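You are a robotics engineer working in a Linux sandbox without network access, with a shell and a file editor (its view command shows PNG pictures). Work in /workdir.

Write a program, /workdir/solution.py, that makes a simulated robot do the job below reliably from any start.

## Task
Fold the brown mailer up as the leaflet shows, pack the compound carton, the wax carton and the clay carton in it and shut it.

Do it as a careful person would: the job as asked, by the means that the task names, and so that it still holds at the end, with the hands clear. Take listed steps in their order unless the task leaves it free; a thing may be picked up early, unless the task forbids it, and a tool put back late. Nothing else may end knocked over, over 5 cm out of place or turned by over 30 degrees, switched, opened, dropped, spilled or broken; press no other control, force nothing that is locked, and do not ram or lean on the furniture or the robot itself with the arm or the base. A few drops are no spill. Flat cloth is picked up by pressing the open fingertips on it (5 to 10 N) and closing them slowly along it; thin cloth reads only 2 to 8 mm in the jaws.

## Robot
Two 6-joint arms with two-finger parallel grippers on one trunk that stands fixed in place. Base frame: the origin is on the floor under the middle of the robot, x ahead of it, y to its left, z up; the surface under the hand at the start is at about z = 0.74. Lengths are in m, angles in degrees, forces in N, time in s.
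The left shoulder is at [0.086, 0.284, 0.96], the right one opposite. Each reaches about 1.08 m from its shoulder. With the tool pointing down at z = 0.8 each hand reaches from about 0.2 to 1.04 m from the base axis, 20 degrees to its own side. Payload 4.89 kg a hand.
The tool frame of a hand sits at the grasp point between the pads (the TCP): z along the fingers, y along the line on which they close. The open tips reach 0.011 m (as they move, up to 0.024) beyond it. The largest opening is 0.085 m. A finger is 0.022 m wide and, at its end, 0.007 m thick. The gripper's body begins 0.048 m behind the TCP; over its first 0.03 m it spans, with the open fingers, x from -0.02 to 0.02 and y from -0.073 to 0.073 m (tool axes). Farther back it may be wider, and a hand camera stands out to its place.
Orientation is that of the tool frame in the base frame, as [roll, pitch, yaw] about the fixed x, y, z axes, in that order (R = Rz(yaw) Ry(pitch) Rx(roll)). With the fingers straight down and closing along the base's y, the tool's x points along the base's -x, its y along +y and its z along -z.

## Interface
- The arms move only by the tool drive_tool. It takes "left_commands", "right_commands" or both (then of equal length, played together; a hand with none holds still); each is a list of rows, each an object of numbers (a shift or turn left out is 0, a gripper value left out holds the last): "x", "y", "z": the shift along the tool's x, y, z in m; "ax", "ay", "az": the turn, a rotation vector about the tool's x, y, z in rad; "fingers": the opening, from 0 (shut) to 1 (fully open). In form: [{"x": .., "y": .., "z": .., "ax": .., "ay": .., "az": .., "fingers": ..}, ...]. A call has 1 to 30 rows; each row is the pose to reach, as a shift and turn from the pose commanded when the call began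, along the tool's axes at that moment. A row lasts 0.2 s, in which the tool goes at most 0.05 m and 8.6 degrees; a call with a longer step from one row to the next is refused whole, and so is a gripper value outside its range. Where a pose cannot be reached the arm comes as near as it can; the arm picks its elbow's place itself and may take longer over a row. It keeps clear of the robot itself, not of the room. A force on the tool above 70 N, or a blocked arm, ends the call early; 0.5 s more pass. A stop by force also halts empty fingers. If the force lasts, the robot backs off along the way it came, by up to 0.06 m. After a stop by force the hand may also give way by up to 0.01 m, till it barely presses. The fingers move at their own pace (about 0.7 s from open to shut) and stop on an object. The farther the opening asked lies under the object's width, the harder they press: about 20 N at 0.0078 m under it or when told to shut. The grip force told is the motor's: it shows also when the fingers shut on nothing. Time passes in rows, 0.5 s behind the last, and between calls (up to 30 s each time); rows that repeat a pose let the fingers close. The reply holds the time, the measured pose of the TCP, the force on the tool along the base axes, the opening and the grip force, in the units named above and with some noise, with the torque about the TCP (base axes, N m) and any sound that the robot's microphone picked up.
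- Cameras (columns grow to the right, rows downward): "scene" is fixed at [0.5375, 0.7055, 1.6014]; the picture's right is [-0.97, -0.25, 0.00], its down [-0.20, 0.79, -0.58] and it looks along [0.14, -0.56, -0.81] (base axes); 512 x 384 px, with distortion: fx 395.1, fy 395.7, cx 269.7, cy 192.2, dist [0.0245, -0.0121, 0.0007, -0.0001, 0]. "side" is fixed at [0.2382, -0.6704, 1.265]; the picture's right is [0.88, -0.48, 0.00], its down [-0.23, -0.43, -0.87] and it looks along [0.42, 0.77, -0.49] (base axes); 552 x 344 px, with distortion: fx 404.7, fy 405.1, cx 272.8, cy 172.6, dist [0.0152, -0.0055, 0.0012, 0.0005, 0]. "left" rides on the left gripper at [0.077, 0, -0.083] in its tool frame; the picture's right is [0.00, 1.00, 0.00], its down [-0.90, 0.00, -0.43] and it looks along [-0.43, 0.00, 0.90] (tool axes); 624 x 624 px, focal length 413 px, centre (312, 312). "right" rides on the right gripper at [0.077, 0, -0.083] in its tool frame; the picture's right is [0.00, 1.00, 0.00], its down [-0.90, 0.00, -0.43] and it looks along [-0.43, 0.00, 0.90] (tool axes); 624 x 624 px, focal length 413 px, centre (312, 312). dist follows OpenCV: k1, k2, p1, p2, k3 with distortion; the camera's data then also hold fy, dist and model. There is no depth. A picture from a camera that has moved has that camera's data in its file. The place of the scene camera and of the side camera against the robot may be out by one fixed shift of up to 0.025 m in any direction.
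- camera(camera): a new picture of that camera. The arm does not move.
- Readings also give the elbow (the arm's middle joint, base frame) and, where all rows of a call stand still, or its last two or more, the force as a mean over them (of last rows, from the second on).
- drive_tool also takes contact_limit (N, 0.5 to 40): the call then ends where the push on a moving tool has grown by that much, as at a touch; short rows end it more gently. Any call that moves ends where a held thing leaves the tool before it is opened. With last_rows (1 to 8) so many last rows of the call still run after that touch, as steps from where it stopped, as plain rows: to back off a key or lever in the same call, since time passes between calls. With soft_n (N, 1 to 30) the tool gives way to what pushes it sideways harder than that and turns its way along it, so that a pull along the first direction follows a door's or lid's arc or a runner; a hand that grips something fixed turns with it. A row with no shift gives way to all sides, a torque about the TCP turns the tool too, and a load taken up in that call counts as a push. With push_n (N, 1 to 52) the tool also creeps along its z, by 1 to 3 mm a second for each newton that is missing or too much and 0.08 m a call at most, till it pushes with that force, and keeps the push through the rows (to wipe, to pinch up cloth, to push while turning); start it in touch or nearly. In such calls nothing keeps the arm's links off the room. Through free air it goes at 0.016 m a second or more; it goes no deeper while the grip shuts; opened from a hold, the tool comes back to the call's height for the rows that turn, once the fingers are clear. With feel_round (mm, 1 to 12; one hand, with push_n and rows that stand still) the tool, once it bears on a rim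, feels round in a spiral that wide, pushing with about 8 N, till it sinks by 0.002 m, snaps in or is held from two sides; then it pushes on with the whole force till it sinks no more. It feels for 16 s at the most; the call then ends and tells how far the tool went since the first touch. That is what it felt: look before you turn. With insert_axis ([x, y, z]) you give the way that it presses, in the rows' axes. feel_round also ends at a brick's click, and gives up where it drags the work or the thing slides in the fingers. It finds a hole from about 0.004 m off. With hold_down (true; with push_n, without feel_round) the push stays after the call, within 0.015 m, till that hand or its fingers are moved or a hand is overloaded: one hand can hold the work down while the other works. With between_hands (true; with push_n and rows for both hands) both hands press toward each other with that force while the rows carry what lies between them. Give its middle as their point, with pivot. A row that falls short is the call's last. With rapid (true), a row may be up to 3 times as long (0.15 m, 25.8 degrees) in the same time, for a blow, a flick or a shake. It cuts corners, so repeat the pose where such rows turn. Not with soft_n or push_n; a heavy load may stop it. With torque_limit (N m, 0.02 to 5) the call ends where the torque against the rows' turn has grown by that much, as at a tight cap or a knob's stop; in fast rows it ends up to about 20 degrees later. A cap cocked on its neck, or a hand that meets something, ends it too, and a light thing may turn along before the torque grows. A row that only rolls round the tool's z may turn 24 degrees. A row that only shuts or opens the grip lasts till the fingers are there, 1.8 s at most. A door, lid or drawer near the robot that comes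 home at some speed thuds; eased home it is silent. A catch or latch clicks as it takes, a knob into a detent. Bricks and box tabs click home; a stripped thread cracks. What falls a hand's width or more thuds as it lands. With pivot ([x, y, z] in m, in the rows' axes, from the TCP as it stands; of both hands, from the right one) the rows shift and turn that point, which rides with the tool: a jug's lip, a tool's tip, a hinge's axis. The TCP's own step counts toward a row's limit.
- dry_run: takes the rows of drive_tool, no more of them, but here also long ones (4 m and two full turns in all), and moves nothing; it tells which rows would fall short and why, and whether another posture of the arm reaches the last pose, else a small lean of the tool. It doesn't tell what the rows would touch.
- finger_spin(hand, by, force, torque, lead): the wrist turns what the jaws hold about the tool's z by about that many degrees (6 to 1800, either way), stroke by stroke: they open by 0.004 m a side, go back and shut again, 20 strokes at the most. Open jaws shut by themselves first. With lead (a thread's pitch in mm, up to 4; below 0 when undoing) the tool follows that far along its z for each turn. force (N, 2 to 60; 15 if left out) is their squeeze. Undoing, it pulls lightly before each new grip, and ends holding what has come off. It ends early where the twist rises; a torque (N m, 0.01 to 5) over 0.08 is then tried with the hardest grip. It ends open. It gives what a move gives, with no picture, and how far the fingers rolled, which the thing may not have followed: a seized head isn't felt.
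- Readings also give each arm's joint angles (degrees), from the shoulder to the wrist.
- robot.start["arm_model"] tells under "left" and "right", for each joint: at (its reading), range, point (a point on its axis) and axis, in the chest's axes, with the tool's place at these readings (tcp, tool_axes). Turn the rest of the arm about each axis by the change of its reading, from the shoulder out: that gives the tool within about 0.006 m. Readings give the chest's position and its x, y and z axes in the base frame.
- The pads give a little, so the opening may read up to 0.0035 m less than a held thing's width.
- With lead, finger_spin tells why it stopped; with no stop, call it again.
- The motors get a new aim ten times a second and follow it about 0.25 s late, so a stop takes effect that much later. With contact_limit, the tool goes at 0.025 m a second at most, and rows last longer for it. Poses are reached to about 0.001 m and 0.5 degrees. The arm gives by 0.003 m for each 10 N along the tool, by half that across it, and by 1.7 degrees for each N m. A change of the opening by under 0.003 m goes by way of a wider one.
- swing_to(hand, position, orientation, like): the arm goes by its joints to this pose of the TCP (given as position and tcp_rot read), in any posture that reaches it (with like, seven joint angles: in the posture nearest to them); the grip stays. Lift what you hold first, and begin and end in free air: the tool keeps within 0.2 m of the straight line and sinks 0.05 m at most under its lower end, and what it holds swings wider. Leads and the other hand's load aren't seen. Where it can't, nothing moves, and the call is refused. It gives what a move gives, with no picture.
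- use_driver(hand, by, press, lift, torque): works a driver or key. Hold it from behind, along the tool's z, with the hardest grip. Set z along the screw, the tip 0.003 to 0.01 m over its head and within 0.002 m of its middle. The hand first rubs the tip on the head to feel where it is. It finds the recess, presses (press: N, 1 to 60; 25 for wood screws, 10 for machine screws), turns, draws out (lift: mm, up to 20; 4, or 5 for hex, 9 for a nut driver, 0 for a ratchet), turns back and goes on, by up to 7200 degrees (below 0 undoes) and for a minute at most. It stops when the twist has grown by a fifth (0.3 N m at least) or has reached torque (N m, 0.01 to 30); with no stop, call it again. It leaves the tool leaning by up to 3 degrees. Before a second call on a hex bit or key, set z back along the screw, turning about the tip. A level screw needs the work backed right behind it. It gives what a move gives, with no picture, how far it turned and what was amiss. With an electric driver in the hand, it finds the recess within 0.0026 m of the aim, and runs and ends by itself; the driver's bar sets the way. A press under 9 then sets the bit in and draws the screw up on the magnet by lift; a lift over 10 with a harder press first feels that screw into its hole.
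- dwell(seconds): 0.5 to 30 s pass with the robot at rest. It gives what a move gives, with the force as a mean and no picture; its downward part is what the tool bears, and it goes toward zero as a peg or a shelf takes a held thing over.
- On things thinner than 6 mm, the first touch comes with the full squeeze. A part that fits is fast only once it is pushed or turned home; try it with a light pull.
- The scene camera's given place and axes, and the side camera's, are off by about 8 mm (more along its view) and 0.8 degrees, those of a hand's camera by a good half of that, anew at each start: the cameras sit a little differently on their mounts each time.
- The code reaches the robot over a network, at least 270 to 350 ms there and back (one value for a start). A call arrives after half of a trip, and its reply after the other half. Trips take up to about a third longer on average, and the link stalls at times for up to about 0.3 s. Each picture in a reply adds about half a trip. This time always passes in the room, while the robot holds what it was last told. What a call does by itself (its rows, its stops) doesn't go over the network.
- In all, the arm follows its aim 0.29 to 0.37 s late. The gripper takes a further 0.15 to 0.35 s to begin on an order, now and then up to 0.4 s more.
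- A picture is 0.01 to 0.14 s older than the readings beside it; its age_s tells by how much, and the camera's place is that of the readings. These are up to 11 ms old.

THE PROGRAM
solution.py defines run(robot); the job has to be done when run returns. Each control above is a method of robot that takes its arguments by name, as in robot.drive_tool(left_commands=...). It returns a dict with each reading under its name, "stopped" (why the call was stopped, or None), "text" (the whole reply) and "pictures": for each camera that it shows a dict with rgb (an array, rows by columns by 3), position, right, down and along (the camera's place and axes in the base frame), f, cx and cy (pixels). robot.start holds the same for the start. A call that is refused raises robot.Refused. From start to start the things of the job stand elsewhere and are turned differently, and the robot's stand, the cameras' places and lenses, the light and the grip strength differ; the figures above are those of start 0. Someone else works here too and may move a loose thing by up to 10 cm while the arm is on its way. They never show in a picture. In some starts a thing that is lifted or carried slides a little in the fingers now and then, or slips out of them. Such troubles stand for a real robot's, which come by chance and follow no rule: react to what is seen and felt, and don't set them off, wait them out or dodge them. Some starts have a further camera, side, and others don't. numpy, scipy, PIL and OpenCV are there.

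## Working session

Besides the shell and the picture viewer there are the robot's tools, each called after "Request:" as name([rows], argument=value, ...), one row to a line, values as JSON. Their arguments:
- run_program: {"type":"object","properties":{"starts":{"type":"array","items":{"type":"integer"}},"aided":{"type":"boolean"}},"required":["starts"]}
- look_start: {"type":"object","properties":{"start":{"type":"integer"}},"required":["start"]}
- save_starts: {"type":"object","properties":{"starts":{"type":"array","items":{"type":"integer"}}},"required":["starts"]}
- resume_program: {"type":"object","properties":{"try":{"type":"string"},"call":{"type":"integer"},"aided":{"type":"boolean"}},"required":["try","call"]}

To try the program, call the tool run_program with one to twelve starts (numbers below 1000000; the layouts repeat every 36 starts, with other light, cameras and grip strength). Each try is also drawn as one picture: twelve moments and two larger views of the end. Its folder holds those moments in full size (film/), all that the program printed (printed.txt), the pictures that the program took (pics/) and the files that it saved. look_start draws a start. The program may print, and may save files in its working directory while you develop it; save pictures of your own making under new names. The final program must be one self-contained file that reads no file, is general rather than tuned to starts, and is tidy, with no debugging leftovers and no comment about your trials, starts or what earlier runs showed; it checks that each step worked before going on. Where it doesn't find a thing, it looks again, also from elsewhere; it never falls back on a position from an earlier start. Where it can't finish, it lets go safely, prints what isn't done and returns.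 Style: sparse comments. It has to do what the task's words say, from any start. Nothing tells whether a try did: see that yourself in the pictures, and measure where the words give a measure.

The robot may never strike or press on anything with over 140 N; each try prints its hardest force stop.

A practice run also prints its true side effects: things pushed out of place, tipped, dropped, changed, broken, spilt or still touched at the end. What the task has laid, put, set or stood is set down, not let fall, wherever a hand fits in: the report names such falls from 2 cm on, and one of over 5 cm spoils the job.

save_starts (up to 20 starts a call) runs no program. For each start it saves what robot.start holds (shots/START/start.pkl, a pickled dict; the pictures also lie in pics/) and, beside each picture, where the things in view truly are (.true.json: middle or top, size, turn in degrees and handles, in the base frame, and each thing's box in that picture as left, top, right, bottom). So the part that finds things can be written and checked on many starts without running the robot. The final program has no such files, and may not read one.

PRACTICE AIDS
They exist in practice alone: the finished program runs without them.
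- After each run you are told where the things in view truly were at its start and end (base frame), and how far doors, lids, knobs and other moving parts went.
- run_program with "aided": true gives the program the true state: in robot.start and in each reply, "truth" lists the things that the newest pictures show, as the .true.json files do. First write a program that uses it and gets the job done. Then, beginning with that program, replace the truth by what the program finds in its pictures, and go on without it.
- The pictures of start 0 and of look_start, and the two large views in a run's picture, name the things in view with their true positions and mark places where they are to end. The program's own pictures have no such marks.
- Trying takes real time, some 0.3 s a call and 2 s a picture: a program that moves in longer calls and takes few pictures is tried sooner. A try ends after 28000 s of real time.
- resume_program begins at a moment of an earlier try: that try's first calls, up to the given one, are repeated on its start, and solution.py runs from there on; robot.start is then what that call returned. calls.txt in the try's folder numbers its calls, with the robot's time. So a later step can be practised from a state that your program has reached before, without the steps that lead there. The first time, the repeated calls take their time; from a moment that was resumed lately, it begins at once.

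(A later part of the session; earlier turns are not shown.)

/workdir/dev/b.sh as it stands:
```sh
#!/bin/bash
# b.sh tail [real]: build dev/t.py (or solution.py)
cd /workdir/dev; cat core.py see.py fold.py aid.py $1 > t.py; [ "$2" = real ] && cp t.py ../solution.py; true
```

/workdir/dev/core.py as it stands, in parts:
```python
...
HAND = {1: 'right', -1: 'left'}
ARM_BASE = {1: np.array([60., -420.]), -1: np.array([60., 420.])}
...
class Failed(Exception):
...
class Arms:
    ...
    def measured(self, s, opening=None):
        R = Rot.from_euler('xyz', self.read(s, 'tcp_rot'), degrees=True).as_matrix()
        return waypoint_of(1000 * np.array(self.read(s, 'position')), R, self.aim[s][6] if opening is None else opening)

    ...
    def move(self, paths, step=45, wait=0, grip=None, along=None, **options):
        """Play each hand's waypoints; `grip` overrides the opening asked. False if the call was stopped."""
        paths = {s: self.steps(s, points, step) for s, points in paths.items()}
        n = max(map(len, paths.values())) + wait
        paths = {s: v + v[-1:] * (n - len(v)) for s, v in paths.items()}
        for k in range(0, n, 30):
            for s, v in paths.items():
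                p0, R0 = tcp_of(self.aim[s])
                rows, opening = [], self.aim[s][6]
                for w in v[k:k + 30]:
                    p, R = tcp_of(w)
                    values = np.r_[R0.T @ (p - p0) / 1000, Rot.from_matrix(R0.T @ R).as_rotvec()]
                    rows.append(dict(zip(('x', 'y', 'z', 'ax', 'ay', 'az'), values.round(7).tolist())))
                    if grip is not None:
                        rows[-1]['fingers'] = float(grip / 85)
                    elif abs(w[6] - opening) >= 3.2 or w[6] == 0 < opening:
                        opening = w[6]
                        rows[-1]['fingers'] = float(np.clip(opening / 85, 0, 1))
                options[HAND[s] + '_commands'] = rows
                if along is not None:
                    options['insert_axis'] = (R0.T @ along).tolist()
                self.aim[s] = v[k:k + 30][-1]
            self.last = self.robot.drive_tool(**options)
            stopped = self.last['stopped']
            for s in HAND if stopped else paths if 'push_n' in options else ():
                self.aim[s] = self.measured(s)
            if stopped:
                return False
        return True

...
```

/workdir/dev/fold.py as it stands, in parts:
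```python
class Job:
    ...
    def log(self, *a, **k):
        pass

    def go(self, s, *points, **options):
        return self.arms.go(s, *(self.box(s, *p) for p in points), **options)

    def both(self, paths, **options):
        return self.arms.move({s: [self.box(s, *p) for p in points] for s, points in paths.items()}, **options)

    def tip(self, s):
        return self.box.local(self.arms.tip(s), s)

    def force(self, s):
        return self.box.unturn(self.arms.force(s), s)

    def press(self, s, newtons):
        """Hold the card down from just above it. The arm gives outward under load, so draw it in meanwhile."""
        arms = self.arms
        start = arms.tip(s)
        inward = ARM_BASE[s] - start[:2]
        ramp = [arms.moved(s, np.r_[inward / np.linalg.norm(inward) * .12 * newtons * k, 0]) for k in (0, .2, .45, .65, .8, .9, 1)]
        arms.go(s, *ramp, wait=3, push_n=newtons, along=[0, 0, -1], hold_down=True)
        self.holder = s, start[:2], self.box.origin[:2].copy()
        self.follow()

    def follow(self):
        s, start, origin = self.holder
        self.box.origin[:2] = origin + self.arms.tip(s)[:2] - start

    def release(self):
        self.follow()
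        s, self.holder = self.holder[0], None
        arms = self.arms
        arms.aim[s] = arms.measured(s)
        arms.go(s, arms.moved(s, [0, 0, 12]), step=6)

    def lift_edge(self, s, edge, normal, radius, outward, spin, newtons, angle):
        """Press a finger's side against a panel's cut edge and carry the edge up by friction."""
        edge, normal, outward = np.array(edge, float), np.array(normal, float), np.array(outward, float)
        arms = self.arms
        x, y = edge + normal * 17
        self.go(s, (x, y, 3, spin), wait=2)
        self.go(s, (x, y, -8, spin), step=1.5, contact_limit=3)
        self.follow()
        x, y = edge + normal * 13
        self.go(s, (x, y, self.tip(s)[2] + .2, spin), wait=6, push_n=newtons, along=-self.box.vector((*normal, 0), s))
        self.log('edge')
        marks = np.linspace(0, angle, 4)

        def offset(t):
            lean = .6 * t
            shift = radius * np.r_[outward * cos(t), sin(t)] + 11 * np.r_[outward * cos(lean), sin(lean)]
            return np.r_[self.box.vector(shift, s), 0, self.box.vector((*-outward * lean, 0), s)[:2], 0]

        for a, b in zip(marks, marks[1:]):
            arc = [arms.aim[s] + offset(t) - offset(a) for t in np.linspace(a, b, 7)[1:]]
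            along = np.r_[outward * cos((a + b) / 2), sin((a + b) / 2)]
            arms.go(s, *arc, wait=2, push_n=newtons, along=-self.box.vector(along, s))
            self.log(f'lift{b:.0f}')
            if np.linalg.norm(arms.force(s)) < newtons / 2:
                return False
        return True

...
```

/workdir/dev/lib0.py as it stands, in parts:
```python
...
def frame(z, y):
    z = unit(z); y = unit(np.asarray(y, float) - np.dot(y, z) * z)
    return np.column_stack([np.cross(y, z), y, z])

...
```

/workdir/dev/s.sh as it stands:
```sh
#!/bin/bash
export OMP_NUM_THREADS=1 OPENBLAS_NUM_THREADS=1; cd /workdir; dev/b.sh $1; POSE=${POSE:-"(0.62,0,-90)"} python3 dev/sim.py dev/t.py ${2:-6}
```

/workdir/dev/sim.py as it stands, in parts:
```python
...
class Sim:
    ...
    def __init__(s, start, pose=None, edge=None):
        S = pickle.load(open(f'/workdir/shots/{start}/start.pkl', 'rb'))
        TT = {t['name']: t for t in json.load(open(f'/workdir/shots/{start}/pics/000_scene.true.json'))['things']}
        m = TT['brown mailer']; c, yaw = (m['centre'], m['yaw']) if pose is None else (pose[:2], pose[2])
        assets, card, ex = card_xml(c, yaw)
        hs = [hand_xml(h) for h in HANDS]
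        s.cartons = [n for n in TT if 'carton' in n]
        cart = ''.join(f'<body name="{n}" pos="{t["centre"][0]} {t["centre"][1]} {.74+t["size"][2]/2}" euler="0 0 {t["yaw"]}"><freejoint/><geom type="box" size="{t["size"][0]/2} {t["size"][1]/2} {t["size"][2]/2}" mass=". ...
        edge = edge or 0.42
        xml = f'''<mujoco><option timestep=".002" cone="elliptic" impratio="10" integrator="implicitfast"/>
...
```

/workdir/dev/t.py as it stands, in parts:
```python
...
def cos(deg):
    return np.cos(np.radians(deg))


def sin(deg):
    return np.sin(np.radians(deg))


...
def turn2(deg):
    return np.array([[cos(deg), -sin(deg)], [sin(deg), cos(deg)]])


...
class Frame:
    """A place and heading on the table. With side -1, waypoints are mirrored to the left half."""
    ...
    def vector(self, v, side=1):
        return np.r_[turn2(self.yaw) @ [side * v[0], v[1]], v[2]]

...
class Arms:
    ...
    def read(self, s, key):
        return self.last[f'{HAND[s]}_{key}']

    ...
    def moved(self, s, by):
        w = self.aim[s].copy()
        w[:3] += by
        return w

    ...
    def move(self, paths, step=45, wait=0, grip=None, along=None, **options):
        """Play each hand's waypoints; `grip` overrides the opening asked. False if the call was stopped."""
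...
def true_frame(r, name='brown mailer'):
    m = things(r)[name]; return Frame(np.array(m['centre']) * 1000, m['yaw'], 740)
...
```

View /workdir/dev/m.png

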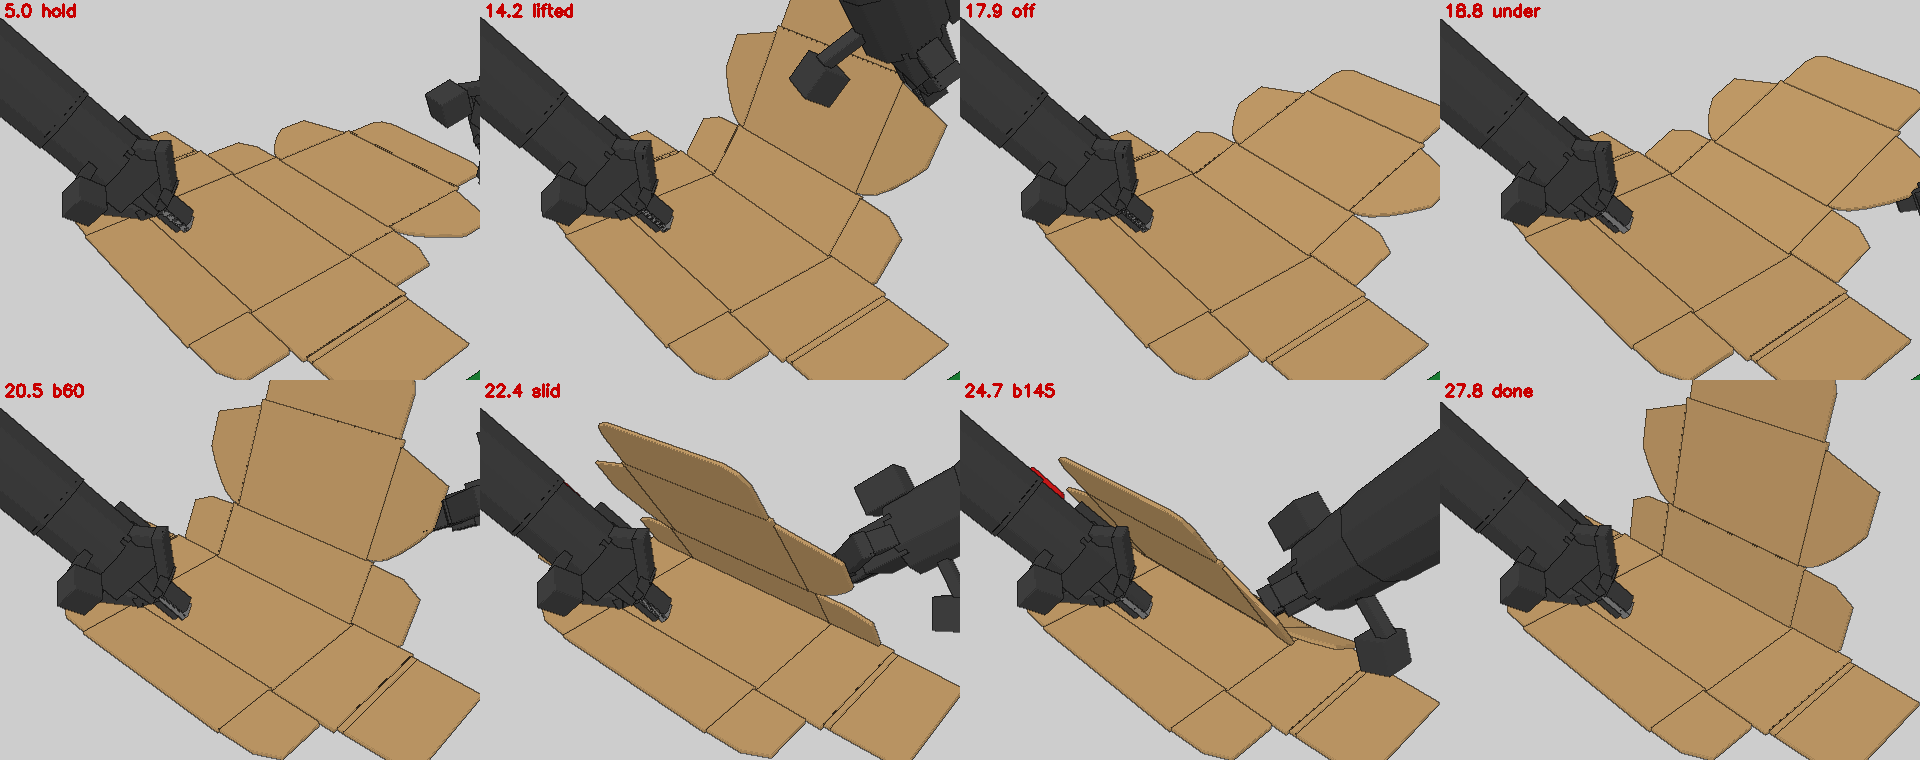

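```bash
cd /workdir; python3 - <<'E'
s=open('dev/fold.py').read()
a=s.index("    def lift_edge")
s=s[:a]+'''    def lift_edge(self, s, edge, normal, radius, outward, spin, newtons, lean=0):
        """Press a finger's side on a panel's cut edge, carry the edge up by friction and slip in behind it."""
        edge, normal, outward = np.array(edge, float), np.array(normal, float), np.array(outward, float)
        arms = self.arms
        x, y = edge + normal * 17
        self.go(s, (x, y, 3, spin, lean), wait=2)
        self.go(s, (x, y, -8, spin, lean), step=1.5, contact_limit=3)
        self.follow()
        x, y = edge + normal * 13
        self.go(s, (x, y, self.tip(s)[2] + .2, spin, lean), wait=6, push_n=newtons, along=-self.box.vector((*normal, 0), s))
        self.log('edge')

        def radial(angle):
            return self.box.vector((*outward * cos(angle), sin(angle)), s)

        for a, b in (0, 16), (16, 36), (36, 58):
            arc = [arms.moved(s, radius * (radial(t) - radial(a))) for t in np.linspace(a, b, 7)[1:]]
            arms.go(s, *arc, wait=2, push_n=newtons, along=-radial((a + b) / 2))
            self.log(f'lift{b:.0f}')
            if np.linalg.norm(arms.force(s)) < .8:
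                return False
        arms.go(s, arms.moved(s, [0, 0, -14] - 6 * radial(0)), step=5)
        return True

    def front_wall(self):
        self.both({-1: [(-10, 45, 40, 0, 25, 5), (-10, 45, 5, 0, 25, 5)], 1: [(40, -165, 30, 0)]}, wait=2)
        self.press(-1, 45)
        self.log('hold', 1)
        self.lift_edge(1, (40, -144), (0, -1), 75, (0, -1), 0, 11)
        self.log('lifted', 1)

        def at(a):
            back = np.interp(a, (60, 90, 150), (0, 11, 9))
            return 40, -69 - 60 * cos(a) - (back + 1.5) * sin(a), 1.5 + 60 * sin(a) - back * cos(a), 0, np.interp(a, (60, 110), (0, 20)), np.interp(a, (60, 90, 150), (0, -12, -20))
        self.go(1, *map(at, (75, 90, 105, 120, 135)), step=15, wait=2)
        self.log('f135', 1)
        for a in 145, 155:
            self.go(1, at(a), step=5, wait=3)
            self.log(f'f{a}')
        self.go(1, *map(at, (130, 100)), (50, -120, 70, 0, 20, -10), step=20, wait=1)
        self.log('done', 1)
        self.go(1, (110, -120, 130, 0, 20, -10), (165, 200, 130, -19, 12), (155, 272, 30, -19, 12))

    def back_wall(self):
        self.release()
        self.go(-1, (-10, -15, 15, 0, 30, -12), (-10, -15, 6, 0, 30, -12), wait=2)
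        self.press(-1, 40)
        self.lift_edge(1, (148, 254), (.32, .95), 185, (0, 1), -19, 4.5, 12)
        self.log('lifted', 1)

        def at(a, r, x, ly, spin=0):
            return x, 69 + r * cos(a) + 12 * sin(a), r * sin(a) - 8 * cos(a), spin, 12, ly
        self.go(1, at(72, 168, 140, 8, -10), at(85, 165, 135, 15), at(100, 165, 130, 15), wait=2, step=25)
        self.log('b100', 1)
        self.go(1, at(75, 165, 135, 15), at(50, 175, 140, 15), at(42, 200, 145, 10), wait=2)
        self.log('rest', 1)
        self.release()
        self.go(-1, (60, -15, 110, 0, 25, -10), (225, 0, 110, 90, 10, 0, 70), (225, 0, 20, 90, 0, 0, 70), (225, 0, 4, 90, 0, 0, 70), wait=2)
        self.press(-1, 45)
        self.log('hold', 1)
        self.go(1, at(42, 178, 140, 15), at(55, 168, 135, 15), at(70, 165, 130, 15), at(85, 165, 120, 15), at(100, 160, 90, 15), at(115, 150, 30, 15), step=30)
        self.log('b115', 1)
        self.go(1, at(124, 110, -10, 15), at(128, 64, -30, 15), step=25, wait=2)
        self.log('slid', 1)
        for a in 140, 150, 160:
            self.go(1, at(a, 64, -30, 15), step=5, wait=3)
            self.log(f'b{a}', a == 160)
        self.go(1, at(128, 64, -30, 20), at(110, 110, 30, 25), at(85, 160, 110, 25), at(70, 180, 170, 20), (200, 170, 150, 0, 20, 10), step=35, wait=1)
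        self.log('done', 1)

'''
open('dev/fold.py','w').write(s)
E
cat > dev/e2.py <<'E'
def run(robot):
    j = Job(robot); j.box = true_frame(robot.start)
    j.front_wall()
    j.back_wall()
E
sed -i "s/^        s.cartons = \[n for n in TT if 'carton' in n\]/        s.cartons = [n for n in TT if 'carton' in n]\n        if pose is not None:\n            for n, (X, Y) in zip(sorted(s.cartons), ((-.13, -.42), (-.1, .42), (-.02, -.44))): TT[n]['centre'] = [c[0] + X, c[1] + Y]; TT[n]['yaw'] = 90/" dev/sim.py
SAVE=walls dev/s.sh e2.py
```

```text
    5 hold     l(10 45 4.8) f(3.9 6.0 45.0) r(42 -163 30.0) f(0.0 0.0 0.0) |  | off [2. 2.] 0  T 
    8 edge     l(10 45 4.9) f(0.9 2.2 45.0) r(40 -152 0.2) f(0.3 -10.7 0.3) |  | off [2. 3.] 0  T r:table=1 r:frontwall=2
   10 lift16   l(9 45 4.9) f(0.3 2.2 45.0) r(40 -149 20.5) f(0.6 -10.8 -0.9) | F15 | off [2. 3.] 0  T r:frontwall=3
   12 lift36   l(9 45 4.9) f(0.1 2.1 45.0) r(40 -137 45.0) f(0.6 -10.5 3.0) | F35 | off [2. 4.] 0  T r:frontwall=3
   14 lift58   l(9 45 4.9) f(-0.0 1.8 45.0) r(40 -114 65.3) f(0.3 -8.1 7.3) | F58 | off [2. 4.] 0  T r:frontwall=3
   15 lifted   l(9 45 4.8) f(0.2 2.2 44.9) r(40 -117 63.1) f(0.8 -31.9 42.6) | F55 | off [2. 5.] 0  T r:frontwall=14
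   18 f135     l(9 45 4.9) f(-0.1 1.2 45.0) r(40 -33 48.9) f(-0.1 -2.8 1.1) | F132 | off [2. 5.] 0  T r:frontwall=40
   20 f145     l(9 44 4.9) f(-0.0 0.9 45.0) r(40 -24 42.2) f(-0.0 -3.2 2.5) | F141 lfe-1 rfe-1 | off [2. 5.] 0  T r:frontwall=4
   21 f155     l(9 44 4.9) f(-0.0 0.9 45.0) r(40 -18 35.5) f(0.0 -5.7 7.6) | F148 lfe-6 rfe-6 | off [2. 5.] 0  T r:frontwall=10
   23 done     l(9 44 4.9) f(-0.0 0.5 45.0) r(50 -117 67.6) f(0.0 0.0 -0.0) | F80 lfe0 rfe0 | off [2. 5.] 0  T r:frontwall=9
   34 edge     l(9 -14 6.4) f(1.0 2.0 40.0) r(145 245 1.8) f(0.0 0.0 0.0) | F79 | off [  5. -45.] 0  T r:table=3
   35 lift16   l(9 -14 6.4) f(0.5 0.9 40.0) r(145 213 49.2) f(0.0 0.0 0.0) |  | off [  5. -45.] 0  T 
   35 lifted   l(9 -14 6.4) f(0.5 0.9 40.0) r(145 213 49.2) f(0.0 0.0 0.0) |  | off [  5. -45.] 0  T 
   38 b100     l(9 -14 6.4) f(0.2 0.3 40.0) |  | off [  5. -45.] 0  T 
   40 rest     l(9 -14 6.4) f(0.1 0.2 40.0) r(145 226 127.9) f(0.0 0.0 0.0) |  | off [  5. -45.] 0  T 
   47 hold     l(-225 0 -0.7) f(2.6 9.2 46.0) r(147 230 127.9) f(0.0 0.0 0.0) | F80 lT-2 lI2 | off [  6. -42.] 1  T l*:frontwall=0 l:leftinnerwall=39 l:table=9
   50 b115     l(-226 -1 -0.9) f(0.9 4.6 44.8) r(30 17 139.5) f(0.2 -0.0 -0.1) |  | off [  6. -42.] 1  T l:table=6 l:leftinnerwall=38
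   51 slid     l(-226 -2 -0.9) f(0.3 3.5 44.4) r(-30 39 55.5) f(0.0 0.0 0.0) |  | off [  6. -42.] 1  T l:table=6 l:leftinnerwall=38
   53 b140     l(-226 -2 -0.9) f(0.0 3.0 45.4) r(-30 28 47.4) f(0.0 0.0 0.0) |  | off [  6. -42.] 1  T l:table=6 l:leftinnerwall=38
   54 b150     l(-226 -2 -0.9) f(-0.1 2.5 44.9) r(-30 20 39.1) f(0.0 0.0 0.0) |  | off [  6. -42.] 1  T l:table=6 l:leftinnerwall=38
   56 b160     l(-226 -2 -0.9) f(-0.1 2.8 47.1) r(-30 13 29.6) f(0.0 0.0 0.0) |  | off [  6. -42.] 1  T l:table=6 l:leftinnerwall=38
   59 done     l(-226 -2 -0.9) f(-0.3 2.0 45.4) |  | off [  5. -42.] 1  T l:table=6 l:leftinnerwall=38
robot 59s, real 7s, calls 32, fmax 55
```

View /workdir/dev/m.png

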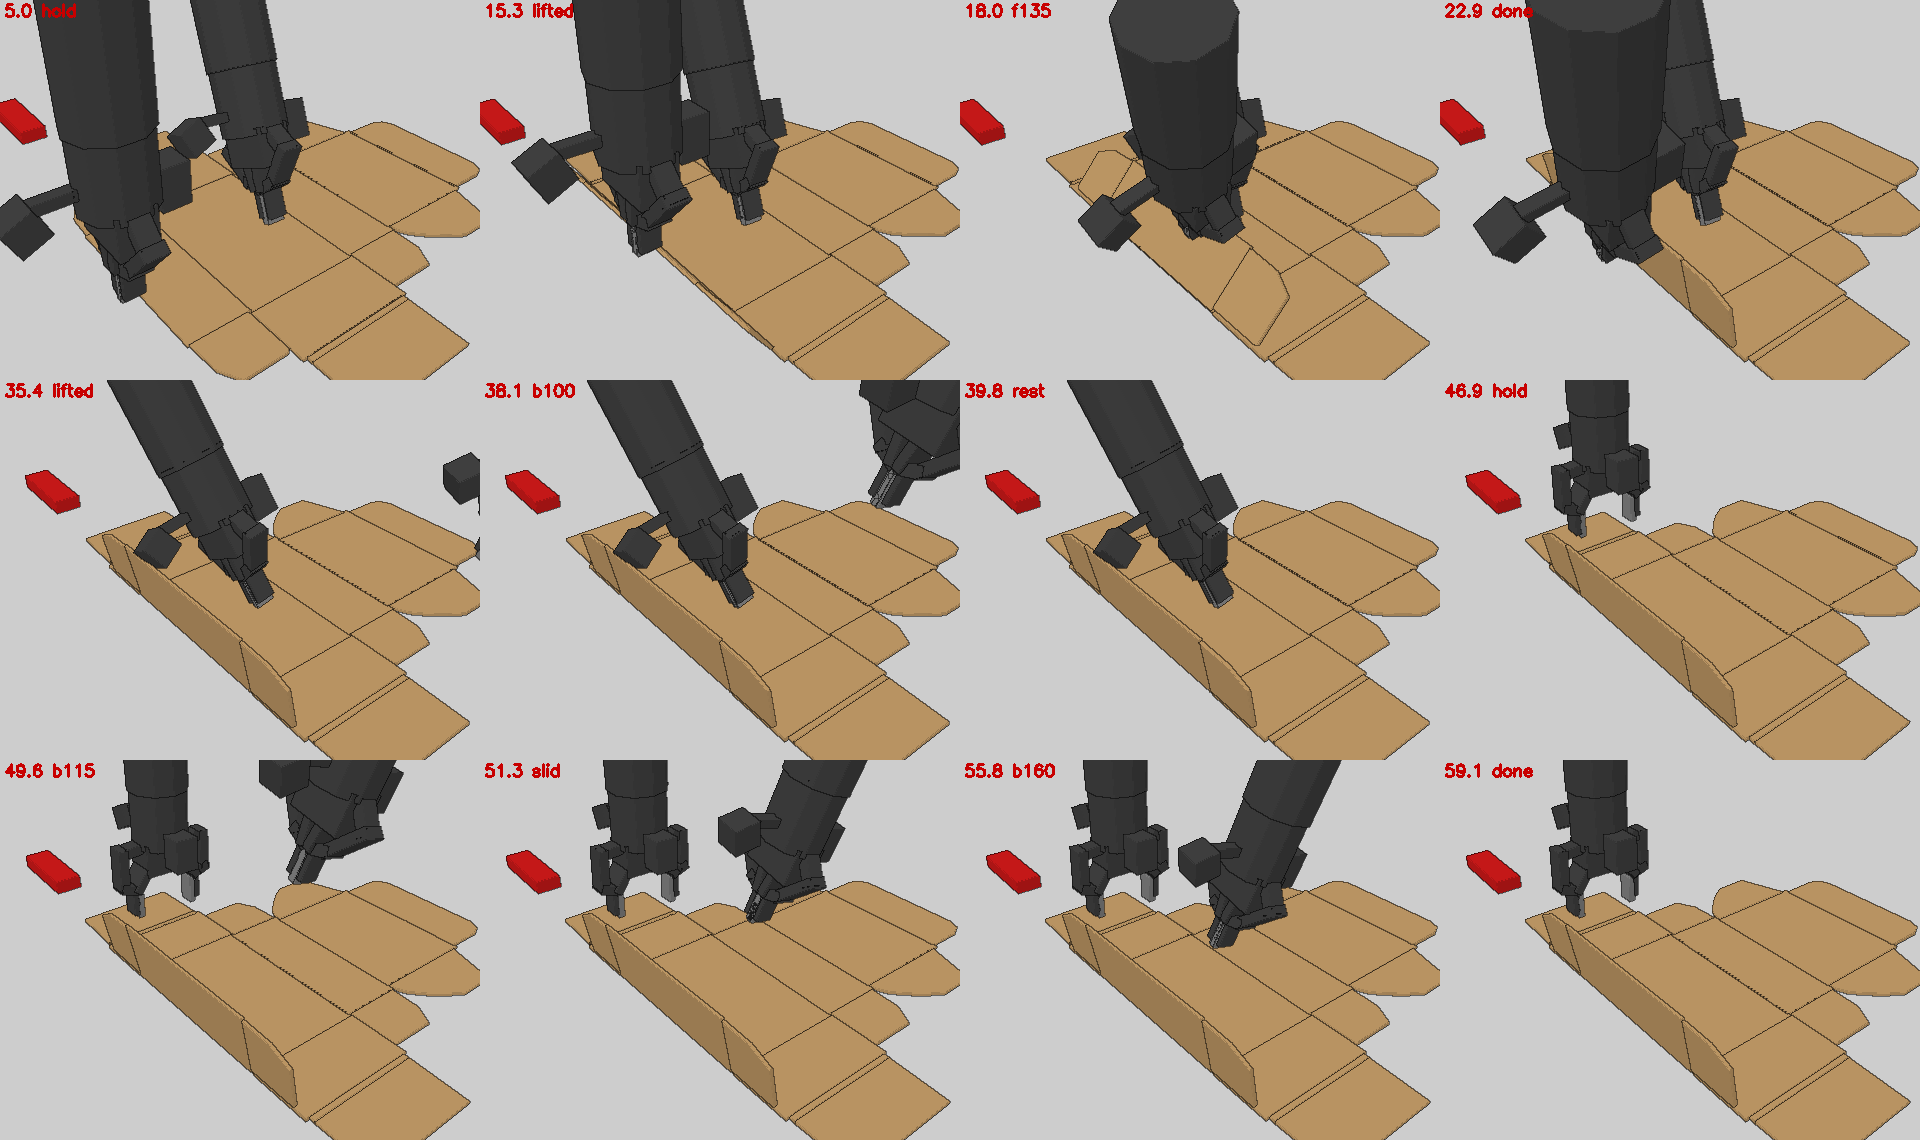

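```bash
cd /workdir; python3 - <<'E'
s=open('dev/core.py').read()
s=s.replace("""            for s in HAND if stopped else paths if 'push_n' in options else ():
                self.aim[s] = self.measured(s)
""","""            for s in HAND if stopped else paths:
                at_rest = wait and k + 30 >= n and np.linalg.norm(self.force(s)) < 1.2
                if stopped or at_rest or 'push_n' in options:
                    self.aim[s] = self.measured(s)
""")
open('dev/core.py','w').write(s)
s=open('dev/fold.py').read()
a=s.index("    def press(")
s=s[:a]+'''    def touch_down(self, s, depth, step=1.5):
        if self.arms.go(s, self.arms.moved(s, [0, 0, -depth]), step=step, contact_limit=3):
            raise Failed('the finger found nothing to touch')

    def press(self, s, newtons):
        """Hold the card down from just above it. The arm gives outward under load, so draw it in meanwhile."""
        arms = self.arms
        self.touch_down(s, 16, 2)
        start = arms.tip(s)
        inward = ARM_BASE[s] - start[:2]
        ramp = [arms.moved(s, np.r_[inward / np.linalg.norm(inward) * .12 * newtons * k, 0]) for k in (0, .2, .45, .65, .8, .9, 1)]
        arms.go(s, *ramp, wait=3, push_n=newtons, along=[0, 0, -1], hold_down=True)
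        self.holder = s, start[:2], self.box.origin[:2].copy(), newtons
        self.follow()

    def follow(self):
        s, start, origin, _ = self.holder
        self.box.origin[:2] = origin + self.arms.tip(s)[:2] - start

    def release(self):
        self.follow()
        (s, start, _, newtons), self.holder = self.holder, None
        arms = self.arms
        outward = start - ARM_BASE[s]
        eased = np.r_[outward / np.linalg.norm(outward) * .12 * newtons, .45 * newtons]
        arms.go(s, arms.moved(s, eased / 2), arms.moved(s, eased), arms.moved(s, eased + [0, 0, 15]), wait=2)

    def lift_edge(self, s, edge, normal, radius, outward, spin, newtons, angle):
        """Press a finger's side on a panel's cut edge and carry the edge up by friction."""
        edge, normal, outward = np.array(edge, float), np.array(normal, float), np.array(outward, float)
        arms = self.arms
        self.go(s, (*edge + normal * 19, 4, spin), wait=2)
        self.touch_down(s, 10)
        self.follow()
        self.go(s, (*edge + normal * 15, self.tip(s)[2] + .2, spin), wait=6, push_n=newtons, along=-self.box.vector((*normal, 0), s))
        self.log('edge')

        def radial(a):
            return self.box.vector((*outward * cos(a), sin(a)), s)

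        marks = np.linspace(0, angle, 5)
        for a, b in zip(marks, marks[1:]):
            arc = [arms.moved(s, radius * (radial(t) - radial(a))) for t in np.linspace(a, b, 7)[1:]]
            arms.go(s, *arc, wait=2, push_n=newtons, along=-radial((a + b) / 2))
            self.log(f'lift{b:.0f}')
            held = np.linalg.norm(arms.force(s)) > newtons / 2
            if not held:
                break
        arms.go(s, arms.moved(s, radius * (radial(b - 12) - radial(b)) + 5 * radial(b - 6)), arms.moved(s, radius * (radial(b - 35) - radial(b)) + 25 * radial(b - 35)), wait=1)
        return held

    def front_wall(self):
        self.both({-1: [(-10, 45, 40, 0, 25, 5), (-10, 45, 12, 0, 25, 5)], 1: [(40, -165, 30, 0)]}, wait=2)
        self.press(-1, 45)
        self.log('hold', 1)
        self.lift_edge(1, (40, -144), (0, -1), 75, (0, -1), 0, 11, 80)
        self.log('lifted', 1)

        def at(a):
            return 40, -69 - 62 * cos(a) - 11 * sin(a), 1.5 + 62 * sin(a) - 7 * cos(a), 0, np.interp(a, (60, 110), (0, 20)), -22
        self.go(1, (40, -165, 30, 0, 0, -22), at(32), *map(at, (45, 60, 75, 90, 105, 120, 135)), step=15, wait=2)
        self.log('f135', 1)
        for a in 145, 155:
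            self.go(1, at(a), step=5, wait=3)
            self.log(f'f{a}')
        self.go(1, *map(at, (130, 100)), (50, -120, 70, 0, 20, -10), step=20, wait=1)
        self.log('done', 1)
        self.go(1, (110, -120, 130, 0, 20, -10), (165, 200, 130, -19, 12), (155, 272, 30, -19))

    def back_wall(self):
        self.release()
        self.go(-1, (-10, -15, 25, 0, 30, -12), (-10, -15, 12, 0, 30, -12), wait=2)
        self.press(-1, 40)
        self.lift_edge(1, (150, 253), (.32, .95), 184, (0, 1), -19, 4.5, 92)
        self.log('lifted', 1)

        def at(a, r, x, ly, spin=0):
            return x, 69 + r * cos(a) + 12 * sin(a), r * sin(a) - 8 * cos(a), spin, 12, ly
        self.release()
        self.go(-1, (60, -15, 130, 0, 25, -10), (225, 0, 130, 90, 10, 0, 70), (225, 0, 10, 90, 0, 0, 70), wait=2)
        self.press(-1, 45)
        self.log('hold', 1)
        self.go(1, at(42, 225, 150, 15), at(30, 215, 145, 15), at(32, 178, 140, 15), at(55, 168, 135, 15), at(70, 165, 130, 15), at(85, 165, 120, 15), at(100, 160, 90, 15), at(115, 150, 30, 15), step=30)
        self.log('b115', 1)
        self.go(1, at(124, 110, -10, 15), at(128, 64, -30, 15), step=25, wait=2)
        self.log('slid', 1)
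        for a in 140, 150, 160:
            self.go(1, at(a, 64, -30, 15), step=5, wait=3)
            self.log(f'b{a}', a == 160)
        self.go(1, at(128, 64, -30, 20), at(110, 110, 30, 25), at(85, 160, 110, 25), at(70, 180, 170, 20), (200, 170, 150, 0, 20, 10), step=35, wait=1)
        self.log('done', 1)

'''
open('dev/fold.py','w').write(s)
E
SAVE=walls dev/s.sh e2.py
```

```text
    6 hold     l(10 45 4.8) f(3.9 6.0 45.0) r(42 -163 30.0) f(0.0 0.0 0.0) |  | off [2. 2.] 0  T 
   10 edge     l(10 45 4.9) f(0.8 2.1 45.0) r(40 -152 0.2) f(0.3 -10.7 0.3) |  | off [2. 3.] 0  T r:table=1 r:frontwall=2
   12 lift20   l(9 45 4.9) f(0.3 2.2 45.0) r(40 -147 25.6) f(0.6 -10.8 -0.4) | F19 | off [2. 3.] 0  T r:frontwall=3
   14 lift40   l(9 45 4.9) f(0.1 2.0 45.0) r(40 -134 49.3) f(0.5 -10.2 3.9) | F40 | off [2. 4.] 0  T r:frontwall=3
   15 lift60   l(9 45 4.9) f(-0.0 1.7 45.0) r(40 -112 66.7) f(0.3 -7.8 7.6) | F60 | off [2. 4.] 0  T r:frontwall=3
   17 lift80   l(9 44 4.9) f(-0.0 1.2 45.0) r(40 -86 75.5) f(0.0 -4.2 10.2) | F81 | off [2. 4.] 0  T r:frontwall=3
   18 lifted   l(9 44 4.9) f(-0.0 0.9 45.0) r(40 -142 68.9) f(0.0 0.0 0.0) | F39 | off [2. 4.] 0  T r:frontwall=2
   23 f135     l(9 44 4.9) f(0.0 0.5 45.0) r(40 -34 50.6) f(-0.2 -2.7 1.0) | F130 | off [2. 4.] 0  T r*:frontwall=2 r:frontwall=3
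   24 f145     l(9 44 4.9) f(0.0 0.5 45.0) r(40 -25 43.6) f(-0.0 -2.6 2.4) | F139 lfe-1 rfe-1 | off [2. 4.] 0  T r:frontwall=4
   26 f155     l(9 44 4.9) f(-0.0 0.6 45.0) r(40 -19 36.3) f(0.0 -4.9 6.8) | F147 lfe-5 rfe-5 | off [2. 4.] 0  T r:frontwall=8
   28 done     l(9 44 4.9) f(-0.0 0.3 45.0) r(50 -120 70.0) f(0.0 0.0 -0.0) | F80 lfe0 rfe0 | off [2. 4.] 0  T r:frontwall=8
   40 edge     l(10 -16 6.6) f(0.8 1.3 40.0) r(148 246 3.0) f(0.0 0.0 0.0) |  | off [ 6. 10.] 0  T r:rightlidwing=1
   42 lift23   l(9 -16 6.6) f(0.4 0.6 40.0) r(148 207 69.7) f(0.0 0.0 0.0) |  | off [ 6. 10.] 0  T 
   42 lifted   l(9 -16 6.6) f(0.4 0.2 40.5) r(148 230 2.9) f(-0.2 -0.2 3.2) |  | off [ 6. 10.] 0 STOP force over 70 N  T r:rightlidwing=24
   51 hold     l(-225 -0 0.9) f(2.5 7.2 44.7) r(149 234 3.0) f(-0.3 -0.1 0.4) | lT-2 lI2 | off [ 7. 12.] 1  T r:rightlidwing=2 l:leftinnerwall=8
   56 b115     l(-226 -2 0.5) f(0.3 1.2 45.6) r(30 16 139.2) f(0.0 0.2 0.4) |  | off [ 7. 12.] 1  T l:leftinnerwall=10
   57 slid     l(-226 -2 0.5) f(0.2 0.5 45.1) r(-30 39 55.3) f(0.0 0.0 0.0) |  | off [ 7. 12.] 1  T l:leftinnerwall=9
   59 b140     l(-226 -3 0.5) f(0.1 0.2 45.5) r(-30 28 47.3) f(0.0 0.0 0.0) |  | off [ 7. 12.] 1  T l:leftinnerwall=9
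   60 b150     l(-226 -3 0.5) f(0.0 0.1 44.5) r(-30 20 38.9) f(0.0 0.0 0.0) |  | off [ 7. 12.] 1  T l:leftinnerwall=9
   62 b160     l(-226 -3 0.5) f(0.0 0.0 45.0) r(-30 13 29.5) f(0.0 0.0 0.0) |  | off [ 7. 12.] 1  T l:leftinnerwall=6
   65 done     l(-226 -3 0.5) f(-0.1 -0.0 45.4) r(200 170 149.7) f(0.0 0.0 0.0) |  | off [ 7. 12.] 1  T l:leftinnerwall=10
robot 65s, real 7s, calls 35, fmax 72
```

```bash
cd /workdir; python3 - <<'E'
s=open('dev/fold.py').read()
s=s.replace("    def front_wall(self):",'''    def slide(self, poses):
        """Press lightly on the blank with both hands and take it through the given frames."""
        arms = self.arms
        mean = (self.box.yaw + poses[-1].yaw) / 2
        across = turn2(-90 - mean) @ [125, 0]

        def spot(frame, s, z):
            w = frame(1, *s * across, z)
            w[3:6] = frame.yaw - mean, 0, -12 * s
            return w
        arms.move({s: [spot(self.box, s, 60), spot(self.box, s, 10)] for s in HAND}, wait=2)
        for s in HAND:
            self.touch_down(s, 16, 2)
        z = {s: self.tip(s)[2] - 4.5 for s in HAND}
        arms.move({s: [spot(self.box, s, z[s])] for s in HAND}, wait=2)
        self.log('pressed')
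        arms.move({s: [spot(f, s, z[s]) for f in poses] for s in HAND}, step=14, wait=2)
        self.box = poses[-1]
        self.log('slid')
        arms.move({s: [spot(self.box, s, 10), spot(self.box, s, 50)] for s in HAND}, wait=1)

    def front_wall(self):''')
open('dev/fold.py','w').write(s)
s=open('dev/aid.py').read()
s+='''
def fix(j):
    t = true_frame(j.arms.last); j.log('fix'); d = t.origin[:2] - j.box.origin[:2]
    j.box.origin[:2] += d; j.box.yaw = t.yaw
    if j.holder: j.holder[2][:] += d
def aided_lift(self, *a, f=Job.lift_edge):
    self.follow(); fix(self); return f(self, *a)
Job.lift_edge = aided_lift
'''
open('dev/aid.py','w').write(s)
E
cat > dev/e2.py <<'E'
def run(robot):
    j = Job(robot); j.box = true_frame(robot.start)
    j.slide([Frame((610, 0), -90, 740)]); fix(j)
    j.front_wall(); fix(j)
    j.back_wall()
E
SAVE=walls dev/s.sh e2.py | tail -16; dev/b.sh e2.py real
```

```text
   34 done     l(8 43 4.9) f(-0.0 0.3 45.0) r(50 -120 70.0) f(0.0 0.0 -0.0) | F80 lfe0 rfe0 | off [1. 3.] 0  T r:frontwall=8
   37 fix      l(8 43 4.9) f(-0.1 0.3 45.1) r(155 272 30.0) f(-0.3 -0.2 0.0) |  | off [1. 3.] 0  T 
   43 fix      l(10 -15 6.6) f(3.5 5.4 40.0) r(157 272 30.0) f(0.0 0.0 -0.0) |  | off [3. 5.] 0  T 
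   46 edge     l(6 -20 6.6) f(0.6 0.8 40.0) r(154 264 0.1) f(1.6 4.0 0.0) |  | off [1. 1.] 0  T r:table=1 r:rightlidwing=2
   48 lift23   l(6 -21 6.6) f(0.0 -0.2 40.0) r(154 249 71.8) f(1.3 4.2 -0.0) | B14 Lid10 rW8 | off [1. 0.] 0  T r:rightlidwing=3
   50 lift46   l(6 -21 6.6) f(-0.2 -0.6 40.0) r(154 206 132.3) f(1.6 4.1 1.8) | B35 Lid13 | off [-0.  0.] 0  T r:rightlidwing=4
   52 lift69   l(6 -21 6.6) f(-0.1 -0.3 40.0) | B10 Lid-1 rW0 | off [-0.  0.] 0  T r:rightlidwing=5
   53 lifted   l(6 -21 6.6) f(-0.1 -0.2 40.0) r(154 238 97.5) f(0.0 0.0 0.0) |  | off [-0.  0.] 0  T 
   62 hold     l(-225 -0 0.9) f(2.5 7.3 44.7) r(155 242 97.5) f(0.0 0.0 0.0) | lT-2 lI2 | off [2. 6.] 1  T l:leftinnerwall=6
   66 b115     l(-226 -2 0.5) f(0.3 1.3 46.3) r(30 17 139.3) f(0.1 -0.2 0.0) |  | off [2. 5.] 1  T l:leftinnerwall=10
   68 slid     l(-226 -2 0.5) f(0.2 0.6 44.7) r(-30 39 55.4) f(0.0 0.0 0.0) |  | off [2. 5.] 1  T l:leftinnerwall=9
   70 b140     l(-226 -3 0.5) f(0.1 0.3 45.0) r(-30 28 47.3) f(0.0 0.0 0.0) |  | off [2. 5.] 1  T l:leftinnerwall=10
   71 b150     l(-226 -3 0.5) f(0.0 0.1 44.9) r(-30 20 38.9) f(0.0 0.0 0.0) |  | off [2. 5.] 1  T l:leftinnerwall=6
   72 b160     l(-226 -3 0.5) f(-0.0 0.1 45.4) r(-30 13 29.4) f(0.0 0.0 0.0) |  | off [2. 5.] 1  T l:leftinnerwall=10
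   76 done     l(-226 -3 0.4) f(-0.1 0.0 45.6) |  | off [2. 5.] 1  T l:leftinnerwall=10
robot 76s, real 7s, calls 43, fmax 47
```

```bash
cd /workdir; python3 - <<'E'
s=open('dev/fold.py').read()
a=s.index("    def lift_edge("); b=s.index("    def slide(")
s=s[:a]+'''    def lift_edge(self, s, edge, normal, hinge, pose, newtons, marks):
        """Press a finger's side on a panel's cut edge and carry the edge up round its crease by friction."""
        edge, normal, arm = np.array(edge, float), np.array(normal, float), np.subtract(edge, hinge)
        arms, radius = self.arms, np.linalg.norm(arm)
        outward = arm / radius
        self.go(s, (*edge + normal * 19, 6, *pose), wait=2)
        self.touch_down(s, 12)
        self.follow()
        self.go(s, (*edge + normal * 15, self.tip(s)[2] + .2, *pose), wait=6, push_n=newtons, along=-self.box.vector((*normal, 0), s))
        self.log('edge')

        def radial(a):
            return self.box.vector((*outward * cos(a), sin(a)), s)

        def facing(a):
            return radial(a) if normal @ outward else self.box.vector((*normal, 0), s)

        for a, b in zip((0, *marks), marks):
            arc = [arms.moved(s, radius * (radial(t) - radial(a))) for t in np.linspace(a, b, 7)[1:]]
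            arms.go(s, *arc, wait=2, push_n=newtons, along=-facing((a + b) / 2))
            self.log(f'lift{b:.0f}')
            held = np.linalg.norm(arms.force(s)) > newtons / 2
            if not held:
                break
        arms.go(s, *(arms.moved(s, radius * (radial(b - d) - radial(b)) + off * facing(b - d)) for d, off in ((10, 2), (20, 6), (32, 25))), wait=1)
        return held

'''+s[b:]
s=s.replace("(40, -144), (0, -1), 75, (0, -1), 0, 11, 80)","(40, -144), (0, -1), (40, -69), (0,), 11, (20, 40, 60, 80))")
s=s.replace("(150, 253), (.32, .95), 184, (0, 1), -19, 4.5, 92)","(92, 303), (1, 0), (92, 69), (90, 0, -12), 4, (15, 35, 60, 90))")
s=s.replace("(165, 200, 130, -19, 12), (155, 272, 30, -19))","(125, 200, 130, 70, 12), (115, 303, 30, 90, 0, -12))")
s=s.replace("at(42, 225, 150, 15), at(30, 215, 145, 15)","at(52, 235, 165, 0, 45), at(35, 220, 160, 10), at(30, 215, 145, 15)")
open('dev/fold.py','w').write(s)
E
SAVE=walls dev/s.sh e2.py | tail -16; dev/b.sh e2.py real
```

```text
   50 lift15   l(6 -20 6.6) f(-0.2 0.5 40.0) r(99 295 61.3) f(2.8 -0.1 -1.2) | B10 Lid7 Tk1 | off [-0.  1.] 1  T r:tuckflap=2
   51 lift35   l(6 -20 6.6) f(-0.6 0.4 40.0) r(97 261 134.8) f(3.0 0.2 -1.7) | B29 Lid10 | off [-0.  1.] 1  T r:tuckflap=2
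   53 lift60   l(6 -20 6.6) f(-0.8 0.3 40.0) r(97 186 203.2) f(3.5 0.3 -1.9) | B55 Lid8 | off [-1.  1.] 1  T r:tuckflap=2 r*:tuckflap=1
   55 lift90   l(6 -20 6.6) f(-0.9 0.1 40.0) r(100 69 234.5) f(3.9 0.9 -1.9) | B85 Lid7 | off [-1.  1.] 2  T r:tuckflap=2 r*:tuckflap=2
   56 lifted   l(6 -20 6.6) f(-0.5 0.1 40.0) | B33 Lid-1 Tk0 | off [-1.  1.] 2  T r:tuckflap=1 r*:tuckflap=1
   65 hold     l(-225 -0 0.9) f(2.5 7.3 44.7) | B35 lT-2 lI2 | off [1. 6.] 2  T l:leftinnerwall=6
      !! 70.6 left hand body geom 5 touches left lid wing 0.7N
   71 b115     l(-226 -2 0.5) f(0.0 0.7 45.2) r(30 17 139.7) f(0.8 1.5 0.9) | B114 Lid5 lW-3 | off [0. 5.] 2  T l:leftinnerwall=10 r*:rightlidwing=1 r:rightlidwing=3 r:lid=4 l*:leftlidwing=2
   73 slid     l(-226 -2 0.5) f(-0.3 0.2 46.2) r(-30 40 56.2) f(0.3 1.1 2.2) | B129 Lid1 lW0 | off [0. 5.] 2  T l*:leftlidwing=3 l:leftinnerwall=10 r:lid=4 r:backwall=4
   74 b140     l(-226 -3 0.5) f(-0.2 -0.1 45.0) r(-30 29 48.0) f(0.3 2.3 1.9) | B139 lbe-1 rbe-1 | off [0. 4.] 2  T l:leftinnerwall=6 r:backwall=3
   76 b150     l(-226 -3 0.5) f(-0.2 -0.3 45.0) r(-30 21 41.0) f(0.4 4.4 5.9) | B146 lbe-5 rbe-5 | off [1. 2.] 1  T l:leftinnerwall=9 r:backwall=8
   77 b160     l(-226 -3 0.5) f(-0.2 -0.5 44.9) r(-30 15 33.3) f(0.3 6.4 11.3) | F78 B153 Lid0 lbe-12 rbe-12 | off [1. 1.] 1  T l:leftinnerwall=9 r:backwall=13
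      !! 77.7 left hand body geom 5 touches left lid wing 0.3N
      !! 78.4 right hand body geom 3 touches tuck flap 0.5N
   80 done     l(-226 -3 0.5) f(-0.1 -0.1 44.8) | F80 B81 lbe0 rbe0 | off [1. 1.] 1  T l:leftinnerwall=9 r:backwall=12 l*:leftlidwing=1 r:lid=4 r*:tuckflap=0 r:rightlidwing=1
robot 80s, real 8s, calls 44, fmax 48
```

```bash
cd /workdir; python3 - <<'E'
s=open('dev/fold.py').read()
s=s.replace("(225, 0, 130, 90, 10, 0, 70), (225, 0, 10, 90, 0, 0, 70)","(230, 0, 130, 90, 18, 0, 70), (225, 0, 12, 90, 18, 0, 70)")
s=s.replace("at(85, 165, 120, 15), at(100, 160, 90, 15), at(115, 150, 30, 15)","at(85, 165, 125, 18), at(100, 160, 110, 20), at(115, 150, 50, 20)")
s=s.replace("at(110, 110, 30, 25), at(85, 160, 110, 25), at(70, 180, 170, 20)","at(118, 110, 30, 25), at(105, 160, 120, 25), at(85, 165, 135, 20), at(70, 180, 175, 20)")
open('dev/fold.py','w').write(s)
E
SAVE=walls dev/s.sh e2.py | tail -8; dev/b.sh e2.py real
```

```text
   65 hold     l(-225 -0 4.0) f(2.8 6.1 44.8) | B35 lT-2 lI1 | off [1. 6.] 2  T l:leftinnerwall=12
   71 b115     l(-226 -2 3.8) f(0.1 0.5 44.8) r(50 17 139.6) f(0.6 1.1 0.6) | B114 Lid5 | off [0. 5.] 2  T l:leftinnerwall=12 r*:rightlidwing=1 r:rightlidwing=3 r:lid=3
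   72 slid     l(-226 -2 3.8) f(-0.2 0.1 45.0) r(-30 40 56.2) f(0.3 1.1 2.2) | B129 Lid1 | off [0. 5.] 2  T l:leftinnerwall=11 r:lid=4 r:backwall=2
   74 b140     l(-226 -2 3.8) f(-0.2 -0.1 45.0) r(-30 29 48.0) f(0.3 2.3 2.0) | B139 lbe-1 rbe-1 | off [0. 4.] 2  T l:leftinnerwall=11 r:backwall=3
   76 b150     l(-226 -2 3.8) f(-0.2 -0.2 45.0) r(-30 21 41.0) f(0.4 4.4 6.1) | B147 lbe-5 rbe-5 | off [0. 2.] 1  T l:leftinnerwall=11 r:backwall=8
   77 b160     l(-226 -2 3.8) f(-0.2 -0.3 45.0) r(-30 15 33.3) f(0.3 6.3 11.4) | F78 B154 Lid0 lbe-12 rbe-12 | off [0. 1.] 1  T l:leftinnerwall=11 r:backwall=13
   80 done     l(-226 -2 3.8) f(-0.1 -0.0 45.0) | F80 B81 lbe0 rbe0 | off [1. 1.] 1  T l:leftinnerwall=11 r:backwall=12 r:lid=2 r:rightlidwing=2
robot 81s, real 7s, calls 44, fmax 46
```

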